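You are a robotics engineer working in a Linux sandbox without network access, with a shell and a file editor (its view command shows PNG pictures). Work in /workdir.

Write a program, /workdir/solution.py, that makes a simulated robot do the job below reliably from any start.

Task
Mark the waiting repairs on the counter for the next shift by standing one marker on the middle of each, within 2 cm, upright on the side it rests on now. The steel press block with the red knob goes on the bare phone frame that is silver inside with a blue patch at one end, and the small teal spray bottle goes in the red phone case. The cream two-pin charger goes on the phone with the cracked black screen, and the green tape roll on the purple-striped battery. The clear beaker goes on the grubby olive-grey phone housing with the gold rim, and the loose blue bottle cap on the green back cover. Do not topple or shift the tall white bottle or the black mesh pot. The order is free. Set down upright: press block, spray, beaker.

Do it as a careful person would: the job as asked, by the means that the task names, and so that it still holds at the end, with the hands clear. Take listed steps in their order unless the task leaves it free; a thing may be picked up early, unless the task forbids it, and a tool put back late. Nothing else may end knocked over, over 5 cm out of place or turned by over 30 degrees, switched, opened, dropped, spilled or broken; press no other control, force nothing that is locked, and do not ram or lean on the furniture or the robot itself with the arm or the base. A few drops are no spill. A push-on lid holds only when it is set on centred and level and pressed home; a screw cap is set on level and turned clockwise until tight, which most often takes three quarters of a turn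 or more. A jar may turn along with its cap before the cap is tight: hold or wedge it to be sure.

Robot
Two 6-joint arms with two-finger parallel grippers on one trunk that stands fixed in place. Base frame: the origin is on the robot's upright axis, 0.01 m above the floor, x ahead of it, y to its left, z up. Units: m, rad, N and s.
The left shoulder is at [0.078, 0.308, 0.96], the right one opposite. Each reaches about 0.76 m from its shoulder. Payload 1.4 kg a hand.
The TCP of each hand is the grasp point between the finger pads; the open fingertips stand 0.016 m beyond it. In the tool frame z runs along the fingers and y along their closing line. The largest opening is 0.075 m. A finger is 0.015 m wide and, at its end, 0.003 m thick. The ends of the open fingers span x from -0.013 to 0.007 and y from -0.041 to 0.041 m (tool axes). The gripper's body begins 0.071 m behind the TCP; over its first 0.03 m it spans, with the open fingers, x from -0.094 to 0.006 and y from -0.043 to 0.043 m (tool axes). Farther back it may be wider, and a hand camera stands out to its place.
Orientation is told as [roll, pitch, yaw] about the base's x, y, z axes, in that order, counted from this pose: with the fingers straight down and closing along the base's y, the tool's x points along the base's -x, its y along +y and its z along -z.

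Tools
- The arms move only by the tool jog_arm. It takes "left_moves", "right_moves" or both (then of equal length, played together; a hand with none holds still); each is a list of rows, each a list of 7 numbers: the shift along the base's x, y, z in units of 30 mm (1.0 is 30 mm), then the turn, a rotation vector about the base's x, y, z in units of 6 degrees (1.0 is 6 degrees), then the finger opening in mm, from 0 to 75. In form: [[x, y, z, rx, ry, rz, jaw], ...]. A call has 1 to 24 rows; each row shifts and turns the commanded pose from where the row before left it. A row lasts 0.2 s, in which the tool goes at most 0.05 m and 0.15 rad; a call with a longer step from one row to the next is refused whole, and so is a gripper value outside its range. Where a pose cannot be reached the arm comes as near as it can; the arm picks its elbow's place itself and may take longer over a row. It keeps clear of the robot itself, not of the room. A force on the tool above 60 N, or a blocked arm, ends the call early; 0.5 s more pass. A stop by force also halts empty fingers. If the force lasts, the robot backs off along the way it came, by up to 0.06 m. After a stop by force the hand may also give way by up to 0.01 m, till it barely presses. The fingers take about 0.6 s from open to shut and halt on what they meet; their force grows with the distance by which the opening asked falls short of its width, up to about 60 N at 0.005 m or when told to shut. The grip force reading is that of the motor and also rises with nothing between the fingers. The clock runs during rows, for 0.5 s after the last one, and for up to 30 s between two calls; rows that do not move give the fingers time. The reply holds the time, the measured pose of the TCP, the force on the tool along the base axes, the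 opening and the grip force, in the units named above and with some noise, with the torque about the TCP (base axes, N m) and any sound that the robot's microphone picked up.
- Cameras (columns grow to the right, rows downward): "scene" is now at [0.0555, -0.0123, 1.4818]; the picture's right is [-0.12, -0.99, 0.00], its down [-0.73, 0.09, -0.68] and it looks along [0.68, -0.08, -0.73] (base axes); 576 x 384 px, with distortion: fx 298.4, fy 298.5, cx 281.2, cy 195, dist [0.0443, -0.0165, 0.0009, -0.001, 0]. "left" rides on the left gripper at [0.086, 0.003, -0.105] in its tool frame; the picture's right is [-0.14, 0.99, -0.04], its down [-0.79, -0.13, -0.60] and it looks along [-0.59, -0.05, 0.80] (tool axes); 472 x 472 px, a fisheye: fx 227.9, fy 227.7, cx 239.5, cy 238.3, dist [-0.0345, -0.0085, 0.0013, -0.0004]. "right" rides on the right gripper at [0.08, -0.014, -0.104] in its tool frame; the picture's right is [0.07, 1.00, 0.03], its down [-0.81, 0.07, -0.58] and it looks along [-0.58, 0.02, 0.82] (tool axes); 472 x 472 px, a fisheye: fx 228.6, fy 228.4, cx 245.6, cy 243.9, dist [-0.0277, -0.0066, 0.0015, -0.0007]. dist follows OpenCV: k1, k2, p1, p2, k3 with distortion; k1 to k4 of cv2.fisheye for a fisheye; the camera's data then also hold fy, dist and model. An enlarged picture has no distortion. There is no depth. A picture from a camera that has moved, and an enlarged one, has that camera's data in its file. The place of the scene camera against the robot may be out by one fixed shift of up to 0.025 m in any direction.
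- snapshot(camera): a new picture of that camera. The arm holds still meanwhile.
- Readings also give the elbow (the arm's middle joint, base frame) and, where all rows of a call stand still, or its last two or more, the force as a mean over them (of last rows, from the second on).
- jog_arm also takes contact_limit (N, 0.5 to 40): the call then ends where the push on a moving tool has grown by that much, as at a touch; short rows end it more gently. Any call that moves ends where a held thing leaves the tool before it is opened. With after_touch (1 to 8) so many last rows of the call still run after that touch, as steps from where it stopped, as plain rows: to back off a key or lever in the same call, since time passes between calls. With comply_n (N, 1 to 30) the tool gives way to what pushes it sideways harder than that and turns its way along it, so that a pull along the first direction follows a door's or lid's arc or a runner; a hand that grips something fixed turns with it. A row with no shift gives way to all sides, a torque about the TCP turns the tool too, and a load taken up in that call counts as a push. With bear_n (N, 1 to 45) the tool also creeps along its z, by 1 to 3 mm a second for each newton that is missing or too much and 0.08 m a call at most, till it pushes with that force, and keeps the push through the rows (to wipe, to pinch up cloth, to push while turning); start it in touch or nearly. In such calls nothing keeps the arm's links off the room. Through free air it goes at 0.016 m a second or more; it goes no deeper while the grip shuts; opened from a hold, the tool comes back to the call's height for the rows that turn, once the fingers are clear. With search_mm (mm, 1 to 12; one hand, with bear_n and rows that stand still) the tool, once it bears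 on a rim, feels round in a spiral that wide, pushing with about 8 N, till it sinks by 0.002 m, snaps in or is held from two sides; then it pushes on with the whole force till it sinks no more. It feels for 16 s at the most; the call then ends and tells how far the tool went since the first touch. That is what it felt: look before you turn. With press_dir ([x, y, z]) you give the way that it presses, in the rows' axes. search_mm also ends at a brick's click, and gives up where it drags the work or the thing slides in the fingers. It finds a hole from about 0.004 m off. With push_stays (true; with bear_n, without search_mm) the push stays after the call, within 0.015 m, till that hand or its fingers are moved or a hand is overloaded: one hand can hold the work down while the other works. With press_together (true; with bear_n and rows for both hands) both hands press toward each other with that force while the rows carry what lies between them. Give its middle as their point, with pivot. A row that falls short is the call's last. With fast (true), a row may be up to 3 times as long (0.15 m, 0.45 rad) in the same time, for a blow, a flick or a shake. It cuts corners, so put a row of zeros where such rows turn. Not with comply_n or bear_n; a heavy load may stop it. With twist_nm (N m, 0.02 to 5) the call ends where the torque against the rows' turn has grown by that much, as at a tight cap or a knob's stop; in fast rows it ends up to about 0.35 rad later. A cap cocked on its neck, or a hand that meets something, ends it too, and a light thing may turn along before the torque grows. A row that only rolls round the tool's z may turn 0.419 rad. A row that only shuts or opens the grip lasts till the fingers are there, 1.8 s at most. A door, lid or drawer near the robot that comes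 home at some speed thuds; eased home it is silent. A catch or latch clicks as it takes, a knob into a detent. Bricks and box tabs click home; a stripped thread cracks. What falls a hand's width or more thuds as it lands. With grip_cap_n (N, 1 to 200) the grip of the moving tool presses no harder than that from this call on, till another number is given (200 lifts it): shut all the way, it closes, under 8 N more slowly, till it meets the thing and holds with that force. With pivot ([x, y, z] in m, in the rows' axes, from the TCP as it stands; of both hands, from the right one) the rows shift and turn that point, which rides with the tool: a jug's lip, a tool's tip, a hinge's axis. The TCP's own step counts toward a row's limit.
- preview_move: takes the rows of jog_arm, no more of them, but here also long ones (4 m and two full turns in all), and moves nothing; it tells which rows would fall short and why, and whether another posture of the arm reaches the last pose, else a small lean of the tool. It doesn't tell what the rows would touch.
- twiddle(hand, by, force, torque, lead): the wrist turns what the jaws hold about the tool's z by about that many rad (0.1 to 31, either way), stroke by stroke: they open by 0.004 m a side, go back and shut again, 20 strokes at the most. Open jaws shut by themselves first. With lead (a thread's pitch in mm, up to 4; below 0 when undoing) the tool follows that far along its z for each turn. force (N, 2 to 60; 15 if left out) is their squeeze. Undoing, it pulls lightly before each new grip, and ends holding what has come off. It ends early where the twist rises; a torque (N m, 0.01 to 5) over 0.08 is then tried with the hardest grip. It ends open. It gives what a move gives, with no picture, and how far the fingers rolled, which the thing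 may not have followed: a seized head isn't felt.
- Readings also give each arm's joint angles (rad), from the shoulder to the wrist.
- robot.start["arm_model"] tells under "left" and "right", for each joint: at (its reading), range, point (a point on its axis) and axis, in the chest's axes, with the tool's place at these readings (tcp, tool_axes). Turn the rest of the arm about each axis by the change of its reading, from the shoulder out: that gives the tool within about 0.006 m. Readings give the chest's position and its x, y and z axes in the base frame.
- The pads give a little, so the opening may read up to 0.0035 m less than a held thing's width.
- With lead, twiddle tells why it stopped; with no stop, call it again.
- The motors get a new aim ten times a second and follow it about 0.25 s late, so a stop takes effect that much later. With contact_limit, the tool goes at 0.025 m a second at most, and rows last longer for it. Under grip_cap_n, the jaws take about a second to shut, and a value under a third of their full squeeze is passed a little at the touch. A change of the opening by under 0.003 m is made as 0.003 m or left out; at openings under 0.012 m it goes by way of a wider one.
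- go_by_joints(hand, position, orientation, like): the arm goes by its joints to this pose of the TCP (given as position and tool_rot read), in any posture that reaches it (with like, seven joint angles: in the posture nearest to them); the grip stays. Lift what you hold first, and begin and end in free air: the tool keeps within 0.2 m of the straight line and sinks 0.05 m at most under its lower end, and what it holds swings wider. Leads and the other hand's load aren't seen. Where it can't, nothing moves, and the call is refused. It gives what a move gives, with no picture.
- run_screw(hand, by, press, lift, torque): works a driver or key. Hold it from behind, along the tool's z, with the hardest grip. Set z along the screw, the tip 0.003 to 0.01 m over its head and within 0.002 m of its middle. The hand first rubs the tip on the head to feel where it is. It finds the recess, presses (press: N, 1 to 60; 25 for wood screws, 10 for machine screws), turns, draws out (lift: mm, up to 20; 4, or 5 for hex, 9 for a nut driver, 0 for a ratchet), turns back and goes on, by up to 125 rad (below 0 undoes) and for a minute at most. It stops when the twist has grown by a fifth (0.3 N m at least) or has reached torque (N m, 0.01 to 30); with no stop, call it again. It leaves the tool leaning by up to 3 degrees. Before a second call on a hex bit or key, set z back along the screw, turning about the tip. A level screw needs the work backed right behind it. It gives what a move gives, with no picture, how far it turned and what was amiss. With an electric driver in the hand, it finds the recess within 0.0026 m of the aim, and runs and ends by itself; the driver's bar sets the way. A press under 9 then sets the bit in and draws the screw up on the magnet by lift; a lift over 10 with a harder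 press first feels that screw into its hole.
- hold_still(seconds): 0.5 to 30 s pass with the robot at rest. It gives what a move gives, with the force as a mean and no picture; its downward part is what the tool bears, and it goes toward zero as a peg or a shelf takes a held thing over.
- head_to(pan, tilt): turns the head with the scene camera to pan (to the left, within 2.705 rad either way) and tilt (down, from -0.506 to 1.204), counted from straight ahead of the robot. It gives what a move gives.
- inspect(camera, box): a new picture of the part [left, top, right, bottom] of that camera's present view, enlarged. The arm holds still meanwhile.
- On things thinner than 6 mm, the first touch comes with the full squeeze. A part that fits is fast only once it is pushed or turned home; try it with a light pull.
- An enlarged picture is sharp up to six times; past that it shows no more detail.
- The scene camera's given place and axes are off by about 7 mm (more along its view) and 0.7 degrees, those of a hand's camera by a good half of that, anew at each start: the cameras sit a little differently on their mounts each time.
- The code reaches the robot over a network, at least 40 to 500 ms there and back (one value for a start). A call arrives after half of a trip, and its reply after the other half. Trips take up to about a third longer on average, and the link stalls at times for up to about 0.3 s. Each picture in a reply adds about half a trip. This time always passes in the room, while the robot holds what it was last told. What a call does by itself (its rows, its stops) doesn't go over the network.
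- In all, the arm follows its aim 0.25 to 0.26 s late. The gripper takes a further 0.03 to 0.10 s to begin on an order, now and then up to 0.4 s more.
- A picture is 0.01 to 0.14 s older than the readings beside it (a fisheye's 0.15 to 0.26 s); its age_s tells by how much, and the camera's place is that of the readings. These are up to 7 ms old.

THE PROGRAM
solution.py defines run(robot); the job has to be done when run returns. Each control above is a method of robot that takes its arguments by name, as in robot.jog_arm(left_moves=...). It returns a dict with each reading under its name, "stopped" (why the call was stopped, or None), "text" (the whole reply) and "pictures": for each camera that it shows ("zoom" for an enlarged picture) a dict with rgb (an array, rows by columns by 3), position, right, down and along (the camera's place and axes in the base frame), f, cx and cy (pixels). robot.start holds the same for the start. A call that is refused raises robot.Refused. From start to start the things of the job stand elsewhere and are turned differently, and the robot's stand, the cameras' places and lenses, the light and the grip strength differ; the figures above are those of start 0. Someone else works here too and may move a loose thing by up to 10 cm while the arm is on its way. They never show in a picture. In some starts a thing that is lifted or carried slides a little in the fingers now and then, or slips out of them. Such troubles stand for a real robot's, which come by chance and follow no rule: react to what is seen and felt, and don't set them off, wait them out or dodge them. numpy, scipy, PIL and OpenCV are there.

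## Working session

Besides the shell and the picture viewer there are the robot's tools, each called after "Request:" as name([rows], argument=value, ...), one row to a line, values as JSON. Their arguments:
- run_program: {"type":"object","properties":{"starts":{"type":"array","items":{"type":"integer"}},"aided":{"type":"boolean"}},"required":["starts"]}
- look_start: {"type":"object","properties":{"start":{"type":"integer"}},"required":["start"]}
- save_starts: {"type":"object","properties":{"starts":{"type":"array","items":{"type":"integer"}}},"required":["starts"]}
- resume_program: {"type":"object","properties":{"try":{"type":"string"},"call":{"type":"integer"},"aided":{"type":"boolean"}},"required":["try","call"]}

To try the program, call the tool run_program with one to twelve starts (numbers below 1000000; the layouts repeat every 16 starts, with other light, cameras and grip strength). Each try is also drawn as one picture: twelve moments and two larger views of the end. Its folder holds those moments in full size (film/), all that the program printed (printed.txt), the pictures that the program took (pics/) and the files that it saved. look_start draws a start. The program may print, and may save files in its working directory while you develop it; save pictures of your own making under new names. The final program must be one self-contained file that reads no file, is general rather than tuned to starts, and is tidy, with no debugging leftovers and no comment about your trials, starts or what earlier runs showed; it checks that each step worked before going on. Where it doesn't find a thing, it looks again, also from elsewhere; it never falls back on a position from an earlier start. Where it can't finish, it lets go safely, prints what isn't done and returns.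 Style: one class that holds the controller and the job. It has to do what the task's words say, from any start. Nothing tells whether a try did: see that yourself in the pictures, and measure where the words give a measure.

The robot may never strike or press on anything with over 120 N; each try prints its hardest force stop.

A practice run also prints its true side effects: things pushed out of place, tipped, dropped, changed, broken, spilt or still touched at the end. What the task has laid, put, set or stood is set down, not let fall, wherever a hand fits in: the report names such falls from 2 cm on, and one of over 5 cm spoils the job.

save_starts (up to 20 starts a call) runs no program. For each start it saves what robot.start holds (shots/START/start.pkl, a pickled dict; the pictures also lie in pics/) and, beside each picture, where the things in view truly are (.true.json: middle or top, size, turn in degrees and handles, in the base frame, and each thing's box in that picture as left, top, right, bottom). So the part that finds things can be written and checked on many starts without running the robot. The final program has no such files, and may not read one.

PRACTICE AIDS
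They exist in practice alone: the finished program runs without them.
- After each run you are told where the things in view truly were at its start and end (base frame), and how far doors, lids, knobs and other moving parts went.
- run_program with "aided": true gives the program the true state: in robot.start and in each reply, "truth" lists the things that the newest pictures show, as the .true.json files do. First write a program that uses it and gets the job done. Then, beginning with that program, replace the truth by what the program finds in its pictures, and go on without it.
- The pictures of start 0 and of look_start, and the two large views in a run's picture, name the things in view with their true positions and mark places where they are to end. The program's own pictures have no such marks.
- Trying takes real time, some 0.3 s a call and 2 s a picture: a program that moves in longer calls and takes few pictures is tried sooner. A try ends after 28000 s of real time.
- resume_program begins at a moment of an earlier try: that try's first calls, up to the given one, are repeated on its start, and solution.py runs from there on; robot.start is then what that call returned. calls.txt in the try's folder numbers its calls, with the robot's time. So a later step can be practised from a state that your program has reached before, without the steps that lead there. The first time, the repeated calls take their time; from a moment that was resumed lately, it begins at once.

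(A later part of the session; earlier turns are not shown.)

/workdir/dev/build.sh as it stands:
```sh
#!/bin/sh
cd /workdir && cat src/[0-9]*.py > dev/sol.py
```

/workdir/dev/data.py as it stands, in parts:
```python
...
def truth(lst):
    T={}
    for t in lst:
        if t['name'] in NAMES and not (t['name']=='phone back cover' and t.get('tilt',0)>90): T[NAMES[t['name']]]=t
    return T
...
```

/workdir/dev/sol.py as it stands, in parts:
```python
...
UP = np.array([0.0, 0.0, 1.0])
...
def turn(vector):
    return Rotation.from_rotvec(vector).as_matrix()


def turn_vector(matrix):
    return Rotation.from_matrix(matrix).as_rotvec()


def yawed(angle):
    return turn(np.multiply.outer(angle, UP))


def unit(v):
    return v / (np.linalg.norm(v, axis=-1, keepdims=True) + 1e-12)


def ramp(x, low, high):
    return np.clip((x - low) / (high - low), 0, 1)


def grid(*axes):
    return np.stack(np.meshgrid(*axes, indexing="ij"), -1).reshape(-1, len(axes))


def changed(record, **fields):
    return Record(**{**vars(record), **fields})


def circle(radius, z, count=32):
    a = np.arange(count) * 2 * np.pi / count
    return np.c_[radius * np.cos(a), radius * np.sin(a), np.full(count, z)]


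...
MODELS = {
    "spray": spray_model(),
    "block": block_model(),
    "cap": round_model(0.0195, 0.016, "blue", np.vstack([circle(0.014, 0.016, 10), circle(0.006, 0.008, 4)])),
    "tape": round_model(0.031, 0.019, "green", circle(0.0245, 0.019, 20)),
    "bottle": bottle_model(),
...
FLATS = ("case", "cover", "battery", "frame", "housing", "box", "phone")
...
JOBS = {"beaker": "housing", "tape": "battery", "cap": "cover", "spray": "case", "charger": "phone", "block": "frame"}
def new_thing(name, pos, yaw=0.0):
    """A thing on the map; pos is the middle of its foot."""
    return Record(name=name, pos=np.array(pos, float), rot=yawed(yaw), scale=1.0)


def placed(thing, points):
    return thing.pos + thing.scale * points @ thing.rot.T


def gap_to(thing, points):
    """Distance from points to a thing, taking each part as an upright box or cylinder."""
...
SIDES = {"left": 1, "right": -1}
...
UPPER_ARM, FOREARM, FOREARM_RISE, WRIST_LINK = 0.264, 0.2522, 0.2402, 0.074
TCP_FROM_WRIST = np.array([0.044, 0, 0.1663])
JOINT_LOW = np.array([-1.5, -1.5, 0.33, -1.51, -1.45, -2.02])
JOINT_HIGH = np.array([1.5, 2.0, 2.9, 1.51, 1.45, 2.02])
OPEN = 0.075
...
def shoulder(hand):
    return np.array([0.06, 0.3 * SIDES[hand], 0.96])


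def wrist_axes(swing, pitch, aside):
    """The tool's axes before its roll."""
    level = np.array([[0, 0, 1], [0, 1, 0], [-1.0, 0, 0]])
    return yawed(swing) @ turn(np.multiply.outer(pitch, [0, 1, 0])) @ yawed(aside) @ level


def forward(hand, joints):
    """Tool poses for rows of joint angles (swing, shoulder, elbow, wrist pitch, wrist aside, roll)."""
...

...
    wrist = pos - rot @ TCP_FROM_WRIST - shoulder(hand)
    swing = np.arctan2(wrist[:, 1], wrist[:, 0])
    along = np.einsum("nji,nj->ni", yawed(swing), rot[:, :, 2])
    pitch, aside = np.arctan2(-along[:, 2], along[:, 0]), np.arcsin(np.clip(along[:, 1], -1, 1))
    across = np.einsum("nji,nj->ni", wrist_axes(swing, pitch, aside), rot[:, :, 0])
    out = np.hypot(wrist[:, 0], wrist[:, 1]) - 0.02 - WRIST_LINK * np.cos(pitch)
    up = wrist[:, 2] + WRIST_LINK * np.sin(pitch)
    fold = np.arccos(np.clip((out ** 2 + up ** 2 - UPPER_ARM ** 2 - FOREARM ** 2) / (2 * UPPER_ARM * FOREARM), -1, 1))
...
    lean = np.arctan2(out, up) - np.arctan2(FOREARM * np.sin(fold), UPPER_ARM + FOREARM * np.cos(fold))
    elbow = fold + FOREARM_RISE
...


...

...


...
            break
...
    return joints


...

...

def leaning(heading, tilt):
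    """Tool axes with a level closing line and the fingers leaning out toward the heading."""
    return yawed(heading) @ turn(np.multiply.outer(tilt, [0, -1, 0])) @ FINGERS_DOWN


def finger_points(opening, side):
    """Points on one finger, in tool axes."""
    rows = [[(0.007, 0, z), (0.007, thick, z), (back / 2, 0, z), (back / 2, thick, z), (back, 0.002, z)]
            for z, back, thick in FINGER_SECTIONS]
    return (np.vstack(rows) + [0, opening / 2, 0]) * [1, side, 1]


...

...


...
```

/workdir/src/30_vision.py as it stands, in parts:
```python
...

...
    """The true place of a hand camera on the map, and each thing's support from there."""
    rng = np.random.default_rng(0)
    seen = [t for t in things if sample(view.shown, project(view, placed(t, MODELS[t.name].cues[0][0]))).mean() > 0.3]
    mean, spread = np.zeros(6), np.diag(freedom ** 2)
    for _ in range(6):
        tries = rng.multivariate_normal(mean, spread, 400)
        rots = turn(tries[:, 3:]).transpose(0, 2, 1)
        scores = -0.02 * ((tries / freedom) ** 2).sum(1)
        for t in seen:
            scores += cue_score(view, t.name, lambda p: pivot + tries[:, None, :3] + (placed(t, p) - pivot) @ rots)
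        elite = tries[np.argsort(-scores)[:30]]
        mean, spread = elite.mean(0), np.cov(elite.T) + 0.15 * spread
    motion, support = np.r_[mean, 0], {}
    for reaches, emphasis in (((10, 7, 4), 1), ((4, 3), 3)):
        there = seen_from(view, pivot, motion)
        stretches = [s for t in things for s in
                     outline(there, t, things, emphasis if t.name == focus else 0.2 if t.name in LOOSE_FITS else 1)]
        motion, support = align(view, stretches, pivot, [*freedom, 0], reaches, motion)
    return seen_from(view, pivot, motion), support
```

View /workdir/dev/v.png

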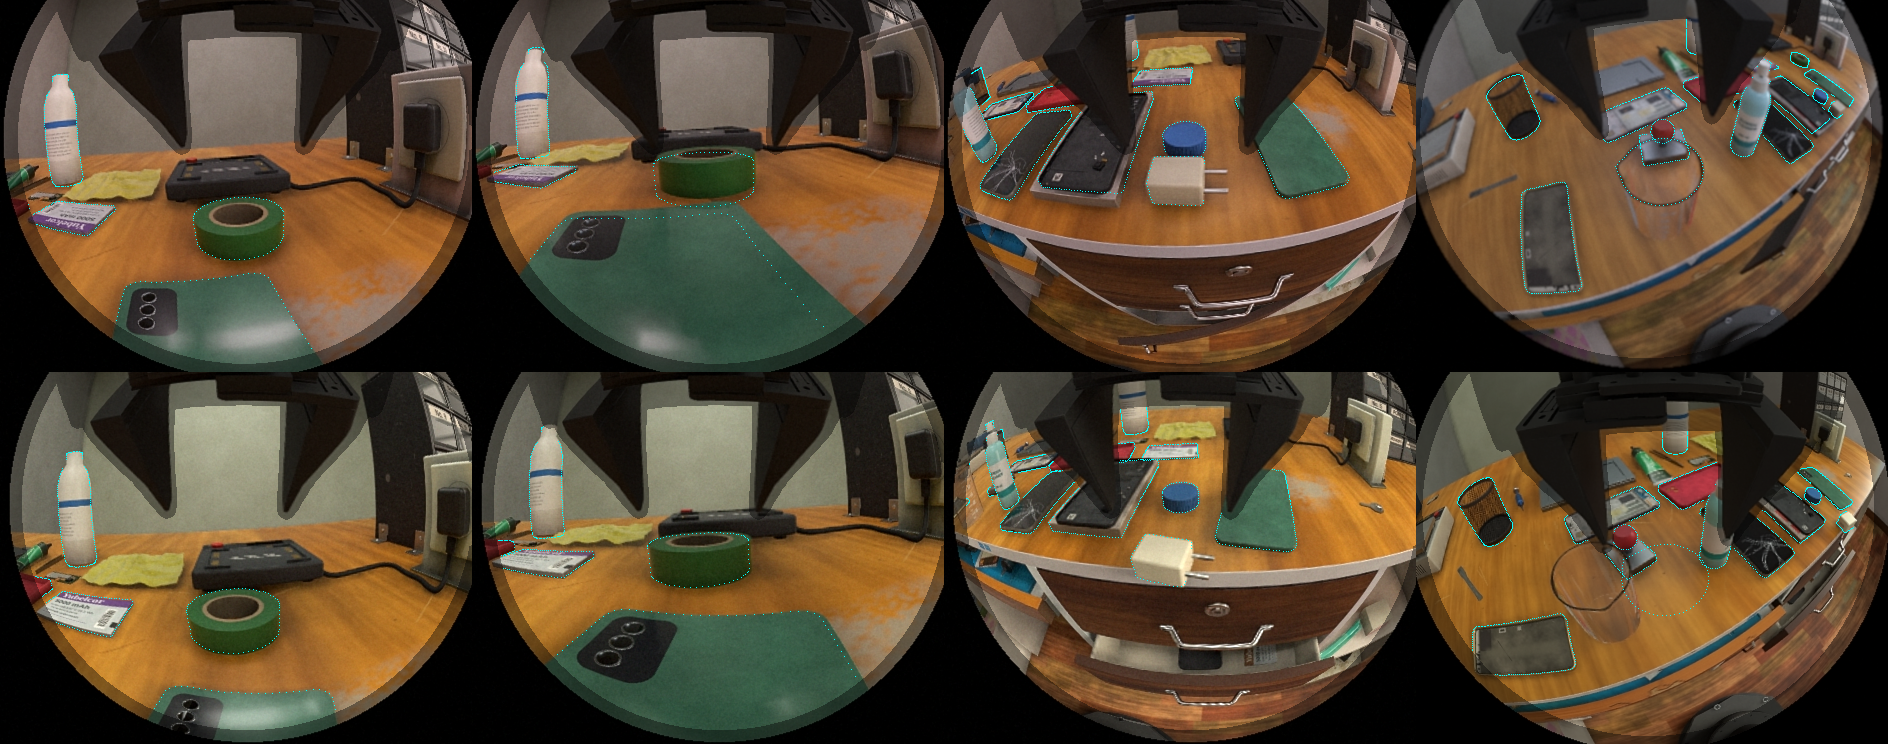

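```bash
cd /workdir
python3 - <<'E'
p='/workdir/src/40_arm.py';s=open(p).read()
a=s.index('def inverse');b=s.index('def leaning')
s=s[:a]+'''def inverse(hand, pos, rot, least_fold=0.0):
    """Joint angles for rows of tool poses; a pose out of reach keeps its axes and falls short."""
    wrist = pos - rot @ TCP_FROM_WRIST - shoulder(hand)
    swing = np.arctan2(wrist[:, 1], wrist[:, 0])
    along = np.einsum("nji,nj->ni", yawed(swing), rot[:, :, 2])
    pitch, aside = np.arctan2(-along[:, 2], along[:, 0]), np.arcsin(np.clip(along[:, 1], -1, 1))
    across = np.einsum("nji,nj->ni", wrist_axes(swing, pitch, aside), rot[:, :, 0])
    out = np.hypot(wrist[:, 0], wrist[:, 1]) - 0.02 - WRIST_LINK * np.cos(pitch)
    up = wrist[:, 2] + WRIST_LINK * np.sin(pitch)
    fold = np.arccos(np.clip((out ** 2 + up ** 2 - UPPER_ARM ** 2 - FOREARM ** 2) / (2 * UPPER_ARM * FOREARM), -1, 1))
    fold = np.maximum(fold, least_fold)
    lean = np.arctan2(out, up) - np.arctan2(FOREARM * np.sin(fold), UPPER_ARM + FOREARM * np.cos(fold))
    elbow = fold + FOREARM_RISE
    return np.c_[swing, lean, elbow, pitch - lean - elbow + np.pi / 2, aside, np.arctan2(across[:, 1], across[:, 0])]


# An arm's error has nine numbers: what each joint truly stands at beyond its reading, and the
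# shift from the base frame to the map.

def on_map(arm, joints, error=None):
    """True tool poses for rows of joint readings."""
    error = arm.error if error is None else error
    pos, rot = forward(arm.hand, joints + error[:6])
    return pos + error[6:], rot


def joints_for(arm, pos, rot):
    """Joint readings that bring the tool as near to rows of true poses as the arm can."""
    least_fold = max(0.06, JOINT_LOW[2] + arm.error[2] - FOREARM_RISE)
    for _ in range(3):
        wanted = inverse(arm.hand, pos - arm.error[6:], rot, least_fold) - arm.error[:6]
        joints = np.clip(wanted, JOINT_LOW, JOINT_HIGH)
        if np.abs(joints - wanted).max() < 1e-3:
            break
        rot = on_map(arm, joints)[1]
    return joints


def pose_gap(pose, other):
    return np.r_[pose[0] - other[0], turn_vector(pose[1] @ other[1].T)]


def pose_of(arm, error=None):
    """Where the tool truly is."""
    pos, rot = on_map(arm, arm.joints[None], error)
    return pos[0], rot[0]


def error_slopes(arm, error):
    return np.stack([pose_gap(pose_of(arm, error + 1e-5 * e), pose_of(arm, error)) / 1e-5 for e in np.eye(9)], 1)


def learn_error(arm, seen_pose):
    """Kalman update of the arm's error from a tool pose that its camera has measured."""
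    noise = np.diag(np.repeat([0.0004, 0.004], 3) ** 2)
    error = arm.error
    for _ in range(3):
        slopes = error_slopes(arm, error)
        gain = arm.doubt @ slopes.T @ np.linalg.inv(slopes @ arm.doubt @ slopes.T + noise)
        error = arm.error + gain @ (pose_gap(seen_pose, pose_of(arm, error)) + slopes @ (error - arm.error))
    arm.error, arm.doubt = error, arm.doubt - gain @ slopes @ arm.doubt


'''+s[b:]
s+='''
def hand_points(arm, opening):
    """Points on the whole hand in tool axes, and the room that each should keep."""
    fingers = np.vstack([finger_points(opening, side) for side in (1, -1)])
    rails = grid([-0.094, -0.069, -0.044, -0.019, 0.006], np.linspace(-0.056, 0.056, 7), [-0.072])
    motor = np.vstack([circle(radius, z, 8) for radius, z in ((0.05, -0.095), (0.032, -0.125), (0.04, -0.166))])
    camera = arm.lens + grid(*[[-0.0115, 0.0115]] * 3) @ arm.lens_axes
    stalk = arm.lens * grid([0.25, 0.5, 0.75], [1], [1])
    points = np.vstack([fingers, rails, motor - [0.044, 0, 0], camera, stalk])
    return points, np.interp(-points[:, 2], [-0.016, 0.03], [0.003, 0.012])

'''
open(p,'w').write(s)
p='/workdir/src/30_vision.py';s=open(p).read()
s=s.replace("def register(view, things, pivot, shift, spin, focus=None):","def register(view, things, pivot, freedom, focus=None):").replace("    freedom = np.repeat([shift, spin], 3)\n","")
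open(p,'w').write(s)
E
cat > src/50_plan.py <<'E'

# ---------------------------------------------------------------- planning
# For each marker: the point of the pads that meets it (tool axes), the heights at which it may be
# taken (the first is best), how far the fingers may lean and best do (degrees), its width there,
# the openings to come with, and the squeeze.

TIP_PAD = (-0.001, 0, 0.008)
GRIPS = {
    "cap": Record(pad=TIP_PAD, heights=(0.011, 0.0135), tilts=(-20, 55, 15), width=0.039, openings=(0.06, 0.05), force=12),
    "tape": Record(pad=TIP_PAD, heights=(0.0135, 0.016, 0.018), tilts=(-20, 58, 20), width=0.062, openings=(OPEN,), force=20),
    "charger": Record(pad=TIP_PAD, heights=(0.0135, 0.018), tilts=(-30, 55, 15), width=0.03, openings=(0.052, 0.042), force=25),
    "block": Record(pad=(-0.005, 0, 0.001), heights=(0.0375,), tilts=(-20, 62, 25), width=0.032, openings=(0.056,), force=45),
    "spray": Record(pad=(-0.008, 0, -0.002), heights=(0.068, 0.078), tilts=(20, 78, 50), width=0.038,
                    openings=(0.064, 0.052), force=22),
    "beaker": Record(pad=(-0.004, 0, 0.002), heights=(0.079,), tilts=(0, 36, 22), width=0.005, openings=(0.032,), force=22),
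}
BEAKER_WALL = 0.031
CLEAR_HEIGHT = 0.185
IMPOSSIBLE = 100.0


def middle_of(thing):
    """The middle of a thing's foot; a charger's pins count for half."""
    return placed(thing, np.array([0.004 if thing.name == "charger" else 0, 0, 0]))


def held_as(thing, pos, rot):
    """The thing in the axes of a tool at this pose."""
    return changed(thing, pos=(thing.pos - pos) @ rot, rot=rot.T @ thing.rot)


def carried(load, pos, rot):
    """A held thing on the map."""
    return changed(load, pos=pos + rot @ load.pos, rot=rot @ load.rot)


def load_points(load):
    corners = np.vstack([corners for corners, _ in MODELS[load.name].parts])
    corners = corners[::max(1, len(corners) // 60) | 1]
    return placed(load, np.vstack([corners, corners[::2] * [1, 1, 0.5]]))


def crowding(world, points, room, ignore=(), lenient=()):
    """The cost of how near rows of point sets come to the counter and the things on it."""
    def lack(gaps, wanted):
        short = (np.maximum(wanted - gaps, 0) / wanted).max(-1)
        return 4 * short ** 2 + IMPOSSIBLE * np.maximum(short - 1, 0)

    cost = lack(points[..., 2] - world.level, room)
    low, high = points.min((0, 1)), points.max((0, 1))
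    for thing in world.things.values():
        if thing.name in ignore or np.linalg.norm((np.clip(thing.pos, low, high) - thing.pos)[:2]) > 0.12:
            continue
        gaps = gap_to(thing, points)
        if thing.name in lenient:
            cost = cost + lack(gaps, np.minimum(room, 0.005))
        elif thing.name in FLATS:
            cost = cost + lack(gaps - max(0, MODELS[thing.name].seat - 0.01), room)
        else:
            cost = cost + lack(gaps, room + 0.004) + np.exp(-np.maximum(gaps.min(-1), 0) / 0.015)
    return cost


def pose_cost(world, arm, pos, rot, opening, taking=None, ignore=()):
    """For rows of tool poses: the cost of crowding, how far the arm falls short, and its joints."""
    joints = joints_for(arm, pos, rot)
    got_pos, got_rot = on_map(arm, joints)
    short = np.linalg.norm(got_pos - pos, axis=1) + 0.1 * np.linalg.norm(got_rot - rot, axis=(1, 2))
    local, room = hand_points(arm, opening)
    points = got_pos[:, None] + local @ got_rot.transpose(0, 2, 1)
    wrist = got_pos - got_rot @ (TCP_FROM_WRIST + WRIST_LINK * UP)
    forearm = wrist[:, None] + np.linspace(0, 0.4, 9)[:, None] * (shoulder(arm.hand) - wrist)[:, None] - 0.035 * UP
    cost = crowding(world, np.concatenate([points, forearm], 1), np.r_[room, np.full(9, 0.012)], ignore, (taking,))
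    return cost, short, joints


def stand_cost(world, arm, pos, rot, opening, taking=None, ignore=()):
    """The cost of working at rows of tool poses and of coming straight down to them."""
    cost = np.full(len(pos), np.inf)
    joints = joints_for(arm, pos, rot)
    got_pos, got_rot = on_map(arm, joints)
    able = (np.linalg.norm(got_pos - pos, axis=1) < 0.0005) & (np.linalg.norm(got_rot - rot, axis=(1, 2)) < 0.01)
    if able.any():
        slack = np.minimum(joints - JOINT_LOW, JOINT_HIGH - joints)[able]
        ease = (ramp(slack, 0.3, 0) ** 2).sum(1) + 0.25 * joints[able, 4] ** 2 + 0.1 * joints[able, 5] ** 2
        column = [pose_cost(world, arm, pos[able] + rise * UP, rot[able], opening, taking, ignore)
                  for rise in (0, 0.025, 0.05, 0.09, 0.14)]
        cost[able] = ease + np.max([c for c, _, _ in column], 0) + 100 * column[2][1]
    return cost


def grasp_choices(world, arm, thing):
    """The best grasp for each way of holding a marker, cheapest first."""
    grip = GRIPS[thing.name]
    yaw = np.arctan2(thing.rot[1, 0], thing.rot[0, 0])
    headings = yaw + np.array([0, np.pi]) if thing.name == "charger" else np.radians(np.arange(-180, 180, 6))
    low, high, best = grip.tilts
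    tilts = np.r_[np.arange(low, 36, 6), np.arange(36, high + 1, 2)]
    ways = grid(tilts, grip.heights, (BEAKER_WALL, -BEAKER_WALL) if thing.name == "beaker" else (0,))
    tilt, height, aside = np.repeat(ways, len(headings), 0).T
    heading = np.tile(headings, len(ways))
    rot = leaning(heading, np.radians(tilt))
    pos = thing.pos + thing.scale * (height[:, None] * UP + aside[:, None] * rot[:, :, 1]) - rot @ grip.pad
    liking = ((tilt - best) / 35) ** 2 + 150 * (height - grip.heights[0])
    if thing.name == "beaker":
        liking += IMPOSSIBLE * (np.sign(aside) * np.sin(yaw - heading) > 0.45)
    costs = np.array([liking + 0.8 * rank + stand_cost(world, arm, pos, rot, opening, thing.name,
                                                       ("beaker",) if thing.name == "beaker" else ())
                      for rank, opening in enumerate(grip.openings)])
    picks = costs.min(0).reshape(len(ways), -1).argmin(1) + len(headings) * np.arange(len(ways))
    grasps = [Record(pos=pos[i], rot=rot[i], opening=grip.openings[costs[:, i].argmin()], cost=costs[:, i].min())
              for i in picks]
    return sorted((g for g in grasps if g.cost < IMPOSSIBLE), key=lambda g: g.cost)


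def seat_of(target):
    return target.pos + MODELS[target.name].seat * UP


def best_setting(world, arm, load, spot, opening, near=None):
    """The cheapest tool pose that stands a held marker upright on a spot, or a little short of it."""
    spins = np.radians(np.arange(0, 360, 6))
    if near is not None:
        now = near @ load.rot
        spins = spins + np.arctan2(now[1, 0] - now[0, 1], now[0, 0] + now[1, 1])
    spin, short, high = grid(spins, (0, 0.005, 0.01), (0, 0.007)).T
    rot = yawed(spin) @ load.rot.T
    inward = unit((shoulder(arm.hand) - spot) * [1, 1, 0])
    pos = spot + short[:, None] * inward + high[:, None] * UP - rot @ middle_of(load)
    cost = stand_cost(world, arm, pos, rot, opening, ignore=(load.name,)) + 4e4 * short ** 2 + 800 * high
    if near is not None:
        cost += np.linalg.norm(rot - near, axis=(1, 2))
    best = cost.argmin()
    return Record(pos=pos[best], rot=rot[best], cost=cost[best])


def best_route(world, arm, load, start, end):
    """The cheapest way to carry a marker from one tool pose to a little above another."""
    share = np.linspace(0, 1, 15)
    spin = turn_vector(end[1] @ start[1].T)
    spins = [spin] if abs(spin[2]) < 1.5 else [spin, spin - 2 * np.pi * unit(spin)]
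    across = unit(np.cross(end[0] - start[0], UP))
    cargo = load_points(load)
    hang = -(cargo @ end[1].T)[:, 2].min()
    best = Record(cost=np.inf)
    for height in (0.028, 0.04, 0.065, 0.115, 0.16):
        for bow, spin in ((b, s) for b in (0, 0.03, -0.03, 0.06, -0.06, 0.1, -0.1) for s in spins):
            effort = 25 * height + 6 * abs(bow)
            if effort >= best.cost:
                continue
            pos = start[0] + np.outer(share, end[0] - start[0]) + np.outer(bow * np.sin(np.pi * share), across)
            pos[:, 2] = world.level + height + hang
            rot = turn(np.outer(share, spin)) @ start[1]
            cost, short, joints = pose_cost(world, arm, pos, rot, GRIPS[load.name].width, ignore=(load.name,))
            pos, rot = on_map(arm, joints)
            cost += crowding(world, pos[:, None] + cargo @ rot.transpose(0, 2, 1), 0.014, (load.name,))
            total = (effort + cost[1:].max() + cost.mean() + 60 * short.max()
                     + IMPOSSIBLE * (np.abs(np.diff(joints, axis=0)).max() > 0.7))
            if total < best.cost:
                best = Record(cost=total, pos=pos, rot=rot)
    return best


def best_plan(world, arms, name):
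    """The cheapest arm and grasp that bring a marker to its repair, or None."""
    thing, spot = world.things[name], seat_of(world.things[JOBS[name]])
    plans = []
    for arm in arms:
        for grasp in grasp_choices(world, arm, thing):
            if plans and grasp.cost > min(p.cost for p in plans) + 1:
                break
            load = held_as(thing, grasp.pos, grasp.rot)
            setting = best_setting(world, arm, load, spot, grasp.opening)
            if setting.cost < IMPOSSIBLE:
                plans.append(Record(name=name, arm=arm, grasp=grasp, load=load, setting=setting,
                                    cost=grasp.cost + setting.cost))
    plans = sorted(plans, key=lambda p: p.cost)[:4]
    for plan in plans:
        plan.cost += best_route(world, plan.arm, plan.load, (plan.grasp.pos, plan.grasp.rot),
                                (plan.setting.pos, plan.setting.rot)).cost
    return min((p for p in plans if p.cost < IMPOSSIBLE), key=lambda p: p.cost, default=None)

E
dev/build.sh; cat > dev/t6.py <<'E'
import sys,time,pickle,json; sys.path.insert(0,'/workdir/dev')
import data as D
from sol import *
np.set_printoptions(precision=2,suppress=True,linewidth=220)
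def true_world(s):
    T={}
    for c in ('scene','left','right'): T.update(D.truth([t for t in json.load(open(f'/workdir/shots/{s}/pics/000_{c}.true.json'))['things'] if 'yaw' in t and t['centre'][2]>0.78]))
    th={n:new_thing(n,[*t['centre'][:2],t['foot_top_z'][0]],np.radians(t['yaw'])) for n,t in T.items()}
    th['charger'].pos=placed(th['charger'],np.array([-.009,0,0]))
    if 'box' not in th: th['box']=new_thing('box',th['phone'].pos*.6+th['cover'].pos*.4+[.01,0,0],-np.pi/2)
    return Record(things=th,level=th['case'].pos[2])
def mk_arms(): return [Record(hand=h,error=np.zeros(9),lens=np.array([.085,0,-.105]),lens_axes=np.array([[0,1,0],[-.8,0,-.6],[-.6,0,.8]])) for h in SIDES]
def desc(p,w):
    tilt=np.degrees(np.arcsin(-p.grasp.rot[2,0]));hd=lambda R:np.degrees(np.arctan2(-R[0,1],R[1,1]))
    r=best_route(w,p.arm,p.load,(p.grasp.pos,p.grasp.rot),(p.setting.pos,p.setting.rot))
    e=(middle_of(carried(p.load,p.setting.pos,p.setting.rot))-seat_of(w.things[JOBS[p.name]]))*1e3
    return f"{p.name[:3]}{p.arm.hand[0].upper()} t{tilt:.0f} h{hd(p.grasp.rot):.0f}>{hd(p.setting.rot):.0f} z{(r.pos[7,2]-p.grasp.pos[2])*1e3:.0f} c{p.grasp.cost:.0f},{p.setting.cost:.0f},{r.cost:.0f}"+(f" e{np.hypot(*e[:2]):.0f},{e[2]:.0f}" if abs(e).max()>1 else '')
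if __name__=='__main__':
  for s in range(16):
    w=true_world(s);arms=mk_arms();o=[];t0=time.time()
    for n in JOBS:
        p=best_plan(w,arms,n)
        if p is None: o.append(n+' NONE');continue
        o.append(desc(p,w));w.things[n]=carried(p.load,p.setting.pos,p.setting.rot)
    print(s,' | '.join(o),round(time.time()-t0))
E
python3 dev/t6.py
```

```text
0 beaL t24 h-24>5 z28 c0,0,1 | tapR t28 h-12>10 z28 c0,0,1 | capR t-2 h-0>-12 z28 c0,0,1 | sprR t50 h36>22 z28 c0,0,1 | chaR t12 h89>54 z40 c0,0,1 | bloL t34 h-24>-4 z28 c0,0,1 31
1 beaL t24 h-12>7 z28 c0,0,1 | tapR t54 h18>16 z28 c4,5,1 | capR t22 h42>-14 z28 c3,0,1 | sprR t58 h36>17 z28 c0,0,1 | chaR t24 h89>24 z40 c0,0,1 | bloL t48 h-18>-11 z28 c0,0,1 12
2 beaL t24 h-6>15 z28 c0,0,1 | tapR t38 h18>-2 z28 c1,0,1 | capR t-2 h-18>-11 z28 c0,0,1 | sprR t50 h42>24 z28 c0,0,1 | chaR t18 h70>54 z40 c0,0,1 | bloL t36 h-12>4 z28 c0,0,1 25
3 beaL t24 h-12>3 z28 c0,0,1 | tapR t34 h6>42 z28 c0,0,1 | capR t-2 h6>-13 z28 c0,0,1 | sprR t50 h42>25 z28 c0,0,1 | chaR t18 h-83>12 z40 c0,0,1 | bloL t40 h-18>-16 z28 c0,0,1 24
4 beaL t24 h-60>4 z28 c0,0,1 | tapR t54 h-6>38 z28 c5,7,1 e10,0 | capR t16 h30>-5 z28 c1,0,1 | sprL t56 h-24>-21 z28 c0,0,1 | chaR t36 h101>36 z40 c1,0,1 | bloL t42 h12>-5 z28 c0,0,1 12
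5 beaL t24 h-12>7 z28 c0,0,1 | tapR t46 h6>23 z28 c1,0,1 | capR t16 h30>-7 z28 c0,0,1 | sprR t56 h42>20 z28 c0,0,1 | chaR t30 h68>24 z40 c0,0,1 | bloL t54 h-12>-5 z28 c1,0,1 14
6 beaL t24 h-12>12 z28 c0,0,1 | tapR t38 h-0>27 z28 c1,0,1 | capR t16 h6>-8 z28 c0,0,1 | sprR t50 h42>22 z28 c0,0,1 | chaR t18 h101>18 z40 c0,0,1 | bloL t34 h-12>-15 z28 c0,0,1 20
7 beaL t24 h6>27 z28 c0,0,1 | tapR t50 h12>37 z28 c1,1,1 | capR t16 h6>2 z28 c0,0,1 | sprL t50 h-18>-14 z28 c0,0,1 | chaR t30 h87>36 z40 c0,0,1 | bloL t28 h-6>-6 z28 c0,0,1 19
8 beaL t24 h-12>11 z28 c0,0,1 | tapR t34 h6>2 z28 c0,0,1 | capR t-2 h54>-40 z28 c0,0,1 | sprR t50 h42>28 z28 c0,0,1 | chaR t18 h85>18 z40 c0,0,1 | bloL t28 h-12>-12 z28 c0,0,1 24
9 beaL t24 h-12>1 z28 c0,0,1 | tapR t36 h12>-2 z28 c0,0,1 | capR t4 h-0>-10 z28 c0,0,1 | sprR t50 h42>19 z28 c0,0,1 | chaR t18 h94>12 z40 c0,0,1 | bloL t34 h-18>-6 z28 c0,0,1 23
10 beaL t24 h-0>22 z28 c0,0,1 | tapR t40 h6>2 z28 c1,0,1 | capR t10 h6>-6 z28 c0,0,1 | sprR t50 h48>30 z28 c0,0,1 | chaR t24 h95>24 z40 c0,0,1 | bloL t28 h-12>3 z28 c0,0,1 27
11 beaL t24 h-54>-6 z28 c0,0,1 | tapR t38 h-0>-3 z28 c1,0,1 | capR t16 h30>-19 z28 c1,0,1 | sprR t50 h42>19 z28 c0,0,1 | chaR t18 h-85>12 z40 c0,0,1 | bloL t38 h-18>-14 z28 c0,0,1 24
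12 beaL t24 h12>11 z28 c0,0,1 | tapR t36 h6>16 z28 c1,0,1 | capR t-2 h36>-36 z28 c0,0,1 | sprR t50 h36>25 z28 c0,0,1 | chaR t18 h-70>18 z40 c0,0,1 | bloL t34 h-18>-9 z28 c0,0,1 23
13 beaL t24 h-12>1 z28 c0,0,1 | tapR t36 h-6>20 z28 c1,0,1 | capR t-2 h-54>-5 z28 c0,0,1 | sprR t50 h42>24 z28 c0,0,1 | chaR t24 h78>42 z40 c0,0,1 | bloL t42 h-18>-8 z28 c0,0,1 19
14 beaL t24 h-12>7 z28 c0,0,1 | tapR t28 h-0>13 z28 c0,0,1 | capR t-2 h-6>-23 z28 c0,0,1 | sprR t50 h42>22 z28 c0,0,1 | chaR t12 h77>48 z40 c0,0,1 | bloL t34 h-18>-20 z28 c0,0,1 27
15 beaL t24 h-12>17 z28 c0,0,1 | tapR t38 h24>12 z28 c1,0,1 | capR t-2 h-6>-21 z28 c0,0,1 | sprR t50 h42>24 z28 c0,0,1 | chaR t24 h89>30 z40 c0,0,1 | bloL t36 h-6>-8 z28 c0,0,1 22
```

```bash
cd /workdir && ls && wc -l src/* && cat dev/build.sh && cat src/10_head.py src/20_models.py
```

```text
dev
pics
runs
shots
solution.py
src
start0
   73 src/10_head.py
  125 src/20_models.py
  326 src/30_vision.py
  140 src/40_arm.py
  182 src/50_plan.py
  846 total
#!/bin/sh
cd /workdir && cat src/[0-9]*.py > dev/sol.py
"""Stand one marker on each waiting repair.

The head camera maps the counter by fitting solid models of the things to a top-down mosaic.
Near a thing, the hand camera is fitted to that map, which tells where the soft arm truly is.
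Grasps are chosen by reach and clearance, things are set down by touch, and every result is
measured in a new map before the job goes on.
"""
from types import SimpleNamespace as Record

import cv2
import numpy as np
from scipy.spatial.transform import Rotation

UP = np.array([0.0, 0.0, 1.0])


# ---------------------------------------------------------------- geometry

def turn(vector):
    return Rotation.from_rotvec(vector).as_matrix()


def turn_vector(matrix):
    return Rotation.from_matrix(matrix).as_rotvec()


def yawed(angle):
    return turn(np.multiply.outer(angle, UP))


def unit(v):
    return v / (np.linalg.norm(v, axis=-1, keepdims=True) + 1e-12)


def ramp(x, low, high):
    return np.clip((x - low) / (high - low), 0, 1)


def grid(*axes):
    return np.stack(np.meshgrid(*axes, indexing="ij"), -1).reshape(-1, len(axes))


def changed(record, **fields):
    return Record(**{**vars(record), **fields})


def circle(radius, z, count=32):
    a = np.arange(count) * 2 * np.pi / count
    return np.c_[radius * np.cos(a), radius * np.sin(a), np.full(count, z)]


def lathe(*profile):
    """Corners of a convex solid of revolution, from (radius, z) pairs."""
    return np.vstack([circle(radius, z) for radius, z in profile])


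def slab(width, length, height, corner, bevel=0.0):
    """Corners of a box with rounded upright edges and a bevelled top and foot."""
    arc = circle(1, 0, 24) @ yawed(np.pi / 24)
    middles = np.sign(arc) * [width / 2 - corner, length / 2 - corner, 0]
    layers = {(corner - bevel, 0), (corner, bevel), (corner, height - bevel), (corner - bevel, height)}
    return np.vstack([middles + radius * arc + z * UP for radius, z in sorted(layers)])


def patch(x0, x1, y0, y1, z, step=0.014):
    return grid(np.linspace(x0, x1, 2 + int((x1 - x0) / step)),
                np.linspace(y0, y1, 2 + int((y1 - y0) / step)), [z])


def border(width, length, z):
    points = patch(-width / 2, width / 2, -length / 2, length / 2, z)
    return points[(np.abs(points[:, :2]) / [width, length]).max(1) > 0.499]


# ---------------------------------------------------------------- what the things look like
# A model has convex parts, each with the colour that sets it off from its surroundings, and
# cues: groups of points where a colour is expected (weight above 0) or not (below 0).

def flat_model(width, length, height, corner, colour, edge="cool", bevel=0.0007, seat=None, marks=()):
    x, y = width / 2 - 0.006, length / 2 - 0.006
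    inside = patch(-x, x, -y, y, height, 0.02)
    around = border(width + 0.016 + height / 2, length + 0.016 + height / 2, height / 2)
    share = (1 - sum(weight for _, _, weight in marks)) / 2
    return Record(parts=[(slab(width, length, height, corner, bevel), edge)],
                  cues=[(inside, colour, share), (inside, "solid", share), (around, "solid", -0.45), *marks],
                  yaws=np.radians(np.arange(0, 360 if marks else 180, 7.5)), seat=seat or height)


def round_model(radius, height, colour, inside):
    return Record(parts=[(lathe((radius, 0), (radius, height - 0.001), (radius - 0.001, height)), colour)],
                  cues=[(inside, colour, 1), (circle(radius + 0.016, height / 2, 16), colour, -1)],
                  yaws=[0.0])


def beaker_model():
    rim = circle(0.0349, 0.0935, 48)
    rim[:, :2] *= 1 + 0.14 * ramp(np.abs(np.arctan2(rim[:, 1:2], rim[:, :1])), 0.42, 0) ** 1.5
    return Record(parts=[(rim, "line"), (lathe((0.034, 0), (0.036, 0.095)), None)],
                  cues=[(rim, "near line", 1), (circle(0.026, 0.094, 16), "near line", -0.35),
                        (circle(0.044, 0.094, 16), "near line", -0.35)],
                  yaws=np.radians(np.arange(0, 360, 15)))


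def spray_model():
    body = lathe((0.017, 0), (0.019, 0.003), (0.019, 0.088), (0.017, 0.098), (0.011, 0.106))
    return Record(parts=[(body, "pale"), (lathe((0.011, 0.106), (0.011, 0.122)), "pale"),
                         (lathe((0.0075, 0.122), (0.0075, 0.14)), "pale")],
                  cues=[(np.vstack([circle(0.008, z, 6) for z in (0.062, 0.074, 0.085)]), "teal", 0.55),
                        (np.vstack([circle(0.008, z, 6) for z in (0.01, 0.03)]), "pale", 0.2),
                        (grid([0], [0], [0.112, 0.122, 0.13, 0.137]), "white", 0.25),
                        (circle(0.05, 0.075, 12), "teal", -0.6)],
                  yaws=[0.0])


def block_model():
    knob = lathe((0.0088, 0.024), (0.014, 0.0295), (0.016, 0.0375), (0.0147, 0.0437), (0.0105, 0.05))
    return Record(parts=[(knob, "red"), (slab(0.064, 0.048, 0.014, 0.002, 0.0008), "cool")],
                  cues=[(np.vstack([circle(0.01, 0.038, 8), circle(0.004, 0.038, 4)]), "red", 0.6),
                        (border(0.056, 0.04, 0.01), "solid", 0.25), (border(0.056, 0.04, 0.01), "grey", 0.15),
                        (circle(0.026, 0.038, 12), "red", -0.6), (border(0.082, 0.066, 0.007), "solid", -0.2)],
                  yaws=np.radians(np.arange(0, 180, 10)))


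def charger_model():
    pins = grid([0.025, 0.029, 0.033], [-0.0095, 0.0095], [0.012])
    return Record(parts=[(slab(0.039, 0.03, 0.024, 0.003, 0.0015), "pale"),
                         (slab(0.017, 0.023, 0.004, 0.001) + [0.0285, 0, 0.01], None)],
                  cues=[(patch(-0.016, 0.016, -0.011, 0.011, 0.024, 0.01), "cream", 0.6),
                        (patch(-0.016, 0.016, -0.011, 0.011, 0.004, 0.02), "solid", 0.25),
                        (pins, "near streak", 0.15), (pins * [-1, 1, 1], "near streak", -0.1),
                        (border(0.072, 0.062, 0.014), "cream", -0.8)],
                  yaws=np.radians(np.arange(0, 360, 10)))


def bottle_model():
    return Record(parts=[(lathe((0.028, 0), (0.0315, 0.006), (0.0315, 0.127), (0.0265, 0.145), (0.016, 0.16)), "pale"),
                         (lathe((0.016, 0.16), (0.016, 0.176)), "pale")],
                  cues=[(np.vstack([circle(0.02, z, 6) for z in (0.01, 0.035, 0.105, 0.13)]), "grey", 0.5),
                        (circle(0.012, 0.125, 6), "white", 0.3),
                        (grid([-0.03], [-0.008, 0, 0.008], [0.097]), "near blue", 0.2),
                        (grid([0], [-0.05, 0.05], [0.02, 0.06, 0.1, 0.14]), "grey", -0.5),
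                        (grid([-0.04], [-0.01, 0.01], [0]), "grey", -0.2)],
                  yaws=[0.0])


def pot_model():
    return Record(parts=[(lathe((0.039, 0), (0.041, 0.1)), "dark")],
                  cues=[(np.vstack([circle(0.03, 0.003, 12), circle(0.012, 0.003, 4)]), "dark", 0.6),
                        (circle(0.02, 0.09, 12), "near line", 0.4), (circle(0.052, 0, 16), "dark", -0.5)],
                  yaws=[0.0])


MODELS = {
    "spray": spray_model(),
    "block": block_model(),
    "cap": round_model(0.0195, 0.016, "blue", np.vstack([circle(0.014, 0.016, 10), circle(0.006, 0.008, 4)])),
    "tape": round_model(0.031, 0.019, "green", circle(0.0245, 0.019, 20)),
    "bottle": bottle_model(),
    "pot": pot_model(),
    "case": flat_model(0.078, 0.164, 0.010, 0.011, "red", "red", seat=0.002),
    "cover": flat_model(0.074, 0.160, 0.005, 0.009, "jade"),
    "battery": flat_model(0.062, 0.092, 0.005, 0.002, "white",
                          marks=[(patch(-0.028, -0.018, -0.04, 0.04, 0.005), "near purple", 0.4)]),
    "frame": flat_model(0.071, 0.156, 0.007, 0.009, "white",
                        marks=[(patch(0.004, 0.022, -0.069, -0.06, 0.006), "near blue", 0.3)]),
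    "housing": flat_model(0.072, 0.151, 0.007, 0.009, "olive", seat=0.004),
    "box": flat_model(0.092, 0.167, 0.012, 0.003, "black", seat=0.016,
                      marks=[(grid([-0.043, 0.043], np.linspace(-0.07, 0.07, 6), [0.012]), "near white", 0.3)]),
    "phone": flat_model(0.074, 0.159, 0.008, 0.009, "grey", bevel=0.0015),
    "charger": charger_model(),
    "beaker": beaker_model(),
}
FLATS = ("case", "cover", "battery", "frame", "housing", "box", "phone")
LOOSE_FITS = ("box", "pot", "bottle")
JOBS = {"beaker": "housing", "tape": "battery", "cap": "cover", "spray": "case", "charger": "phone", "block": "frame"}


def new_thing(name, pos, yaw=0.0):
    """A thing on the map; pos is the middle of its foot."""
    return Record(name=name, pos=np.array(pos, float), rot=yawed(yaw), scale=1.0)


def placed(thing, points):
    return thing.pos + thing.scale * points @ thing.rot.T


def gap_to(thing, points):
    """Distance from points to a thing, taking each part as an upright box or cylinder."""
    local = (points - thing.pos) @ thing.rot / thing.scale
    gaps = []
    for corners, _ in MODELS[thing.name].parts:
        low, high = corners.min(0), corners.max(0)
        beyond = np.abs(local - (low + high) / 2) - (high - low) / 2
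        if np.hypot(corners[:, 0], corners[:, 1]).max() < 1.001 * high[0]:
            beyond = np.stack([np.hypot(local[..., 0], local[..., 1]) - high[0], beyond[..., 2]], -1)
        gaps.append(np.linalg.norm(np.maximum(beyond, 0), axis=-1) + np.minimum(beyond.max(-1), 0))
    return np.min(gaps, 0) * thing.scale
```

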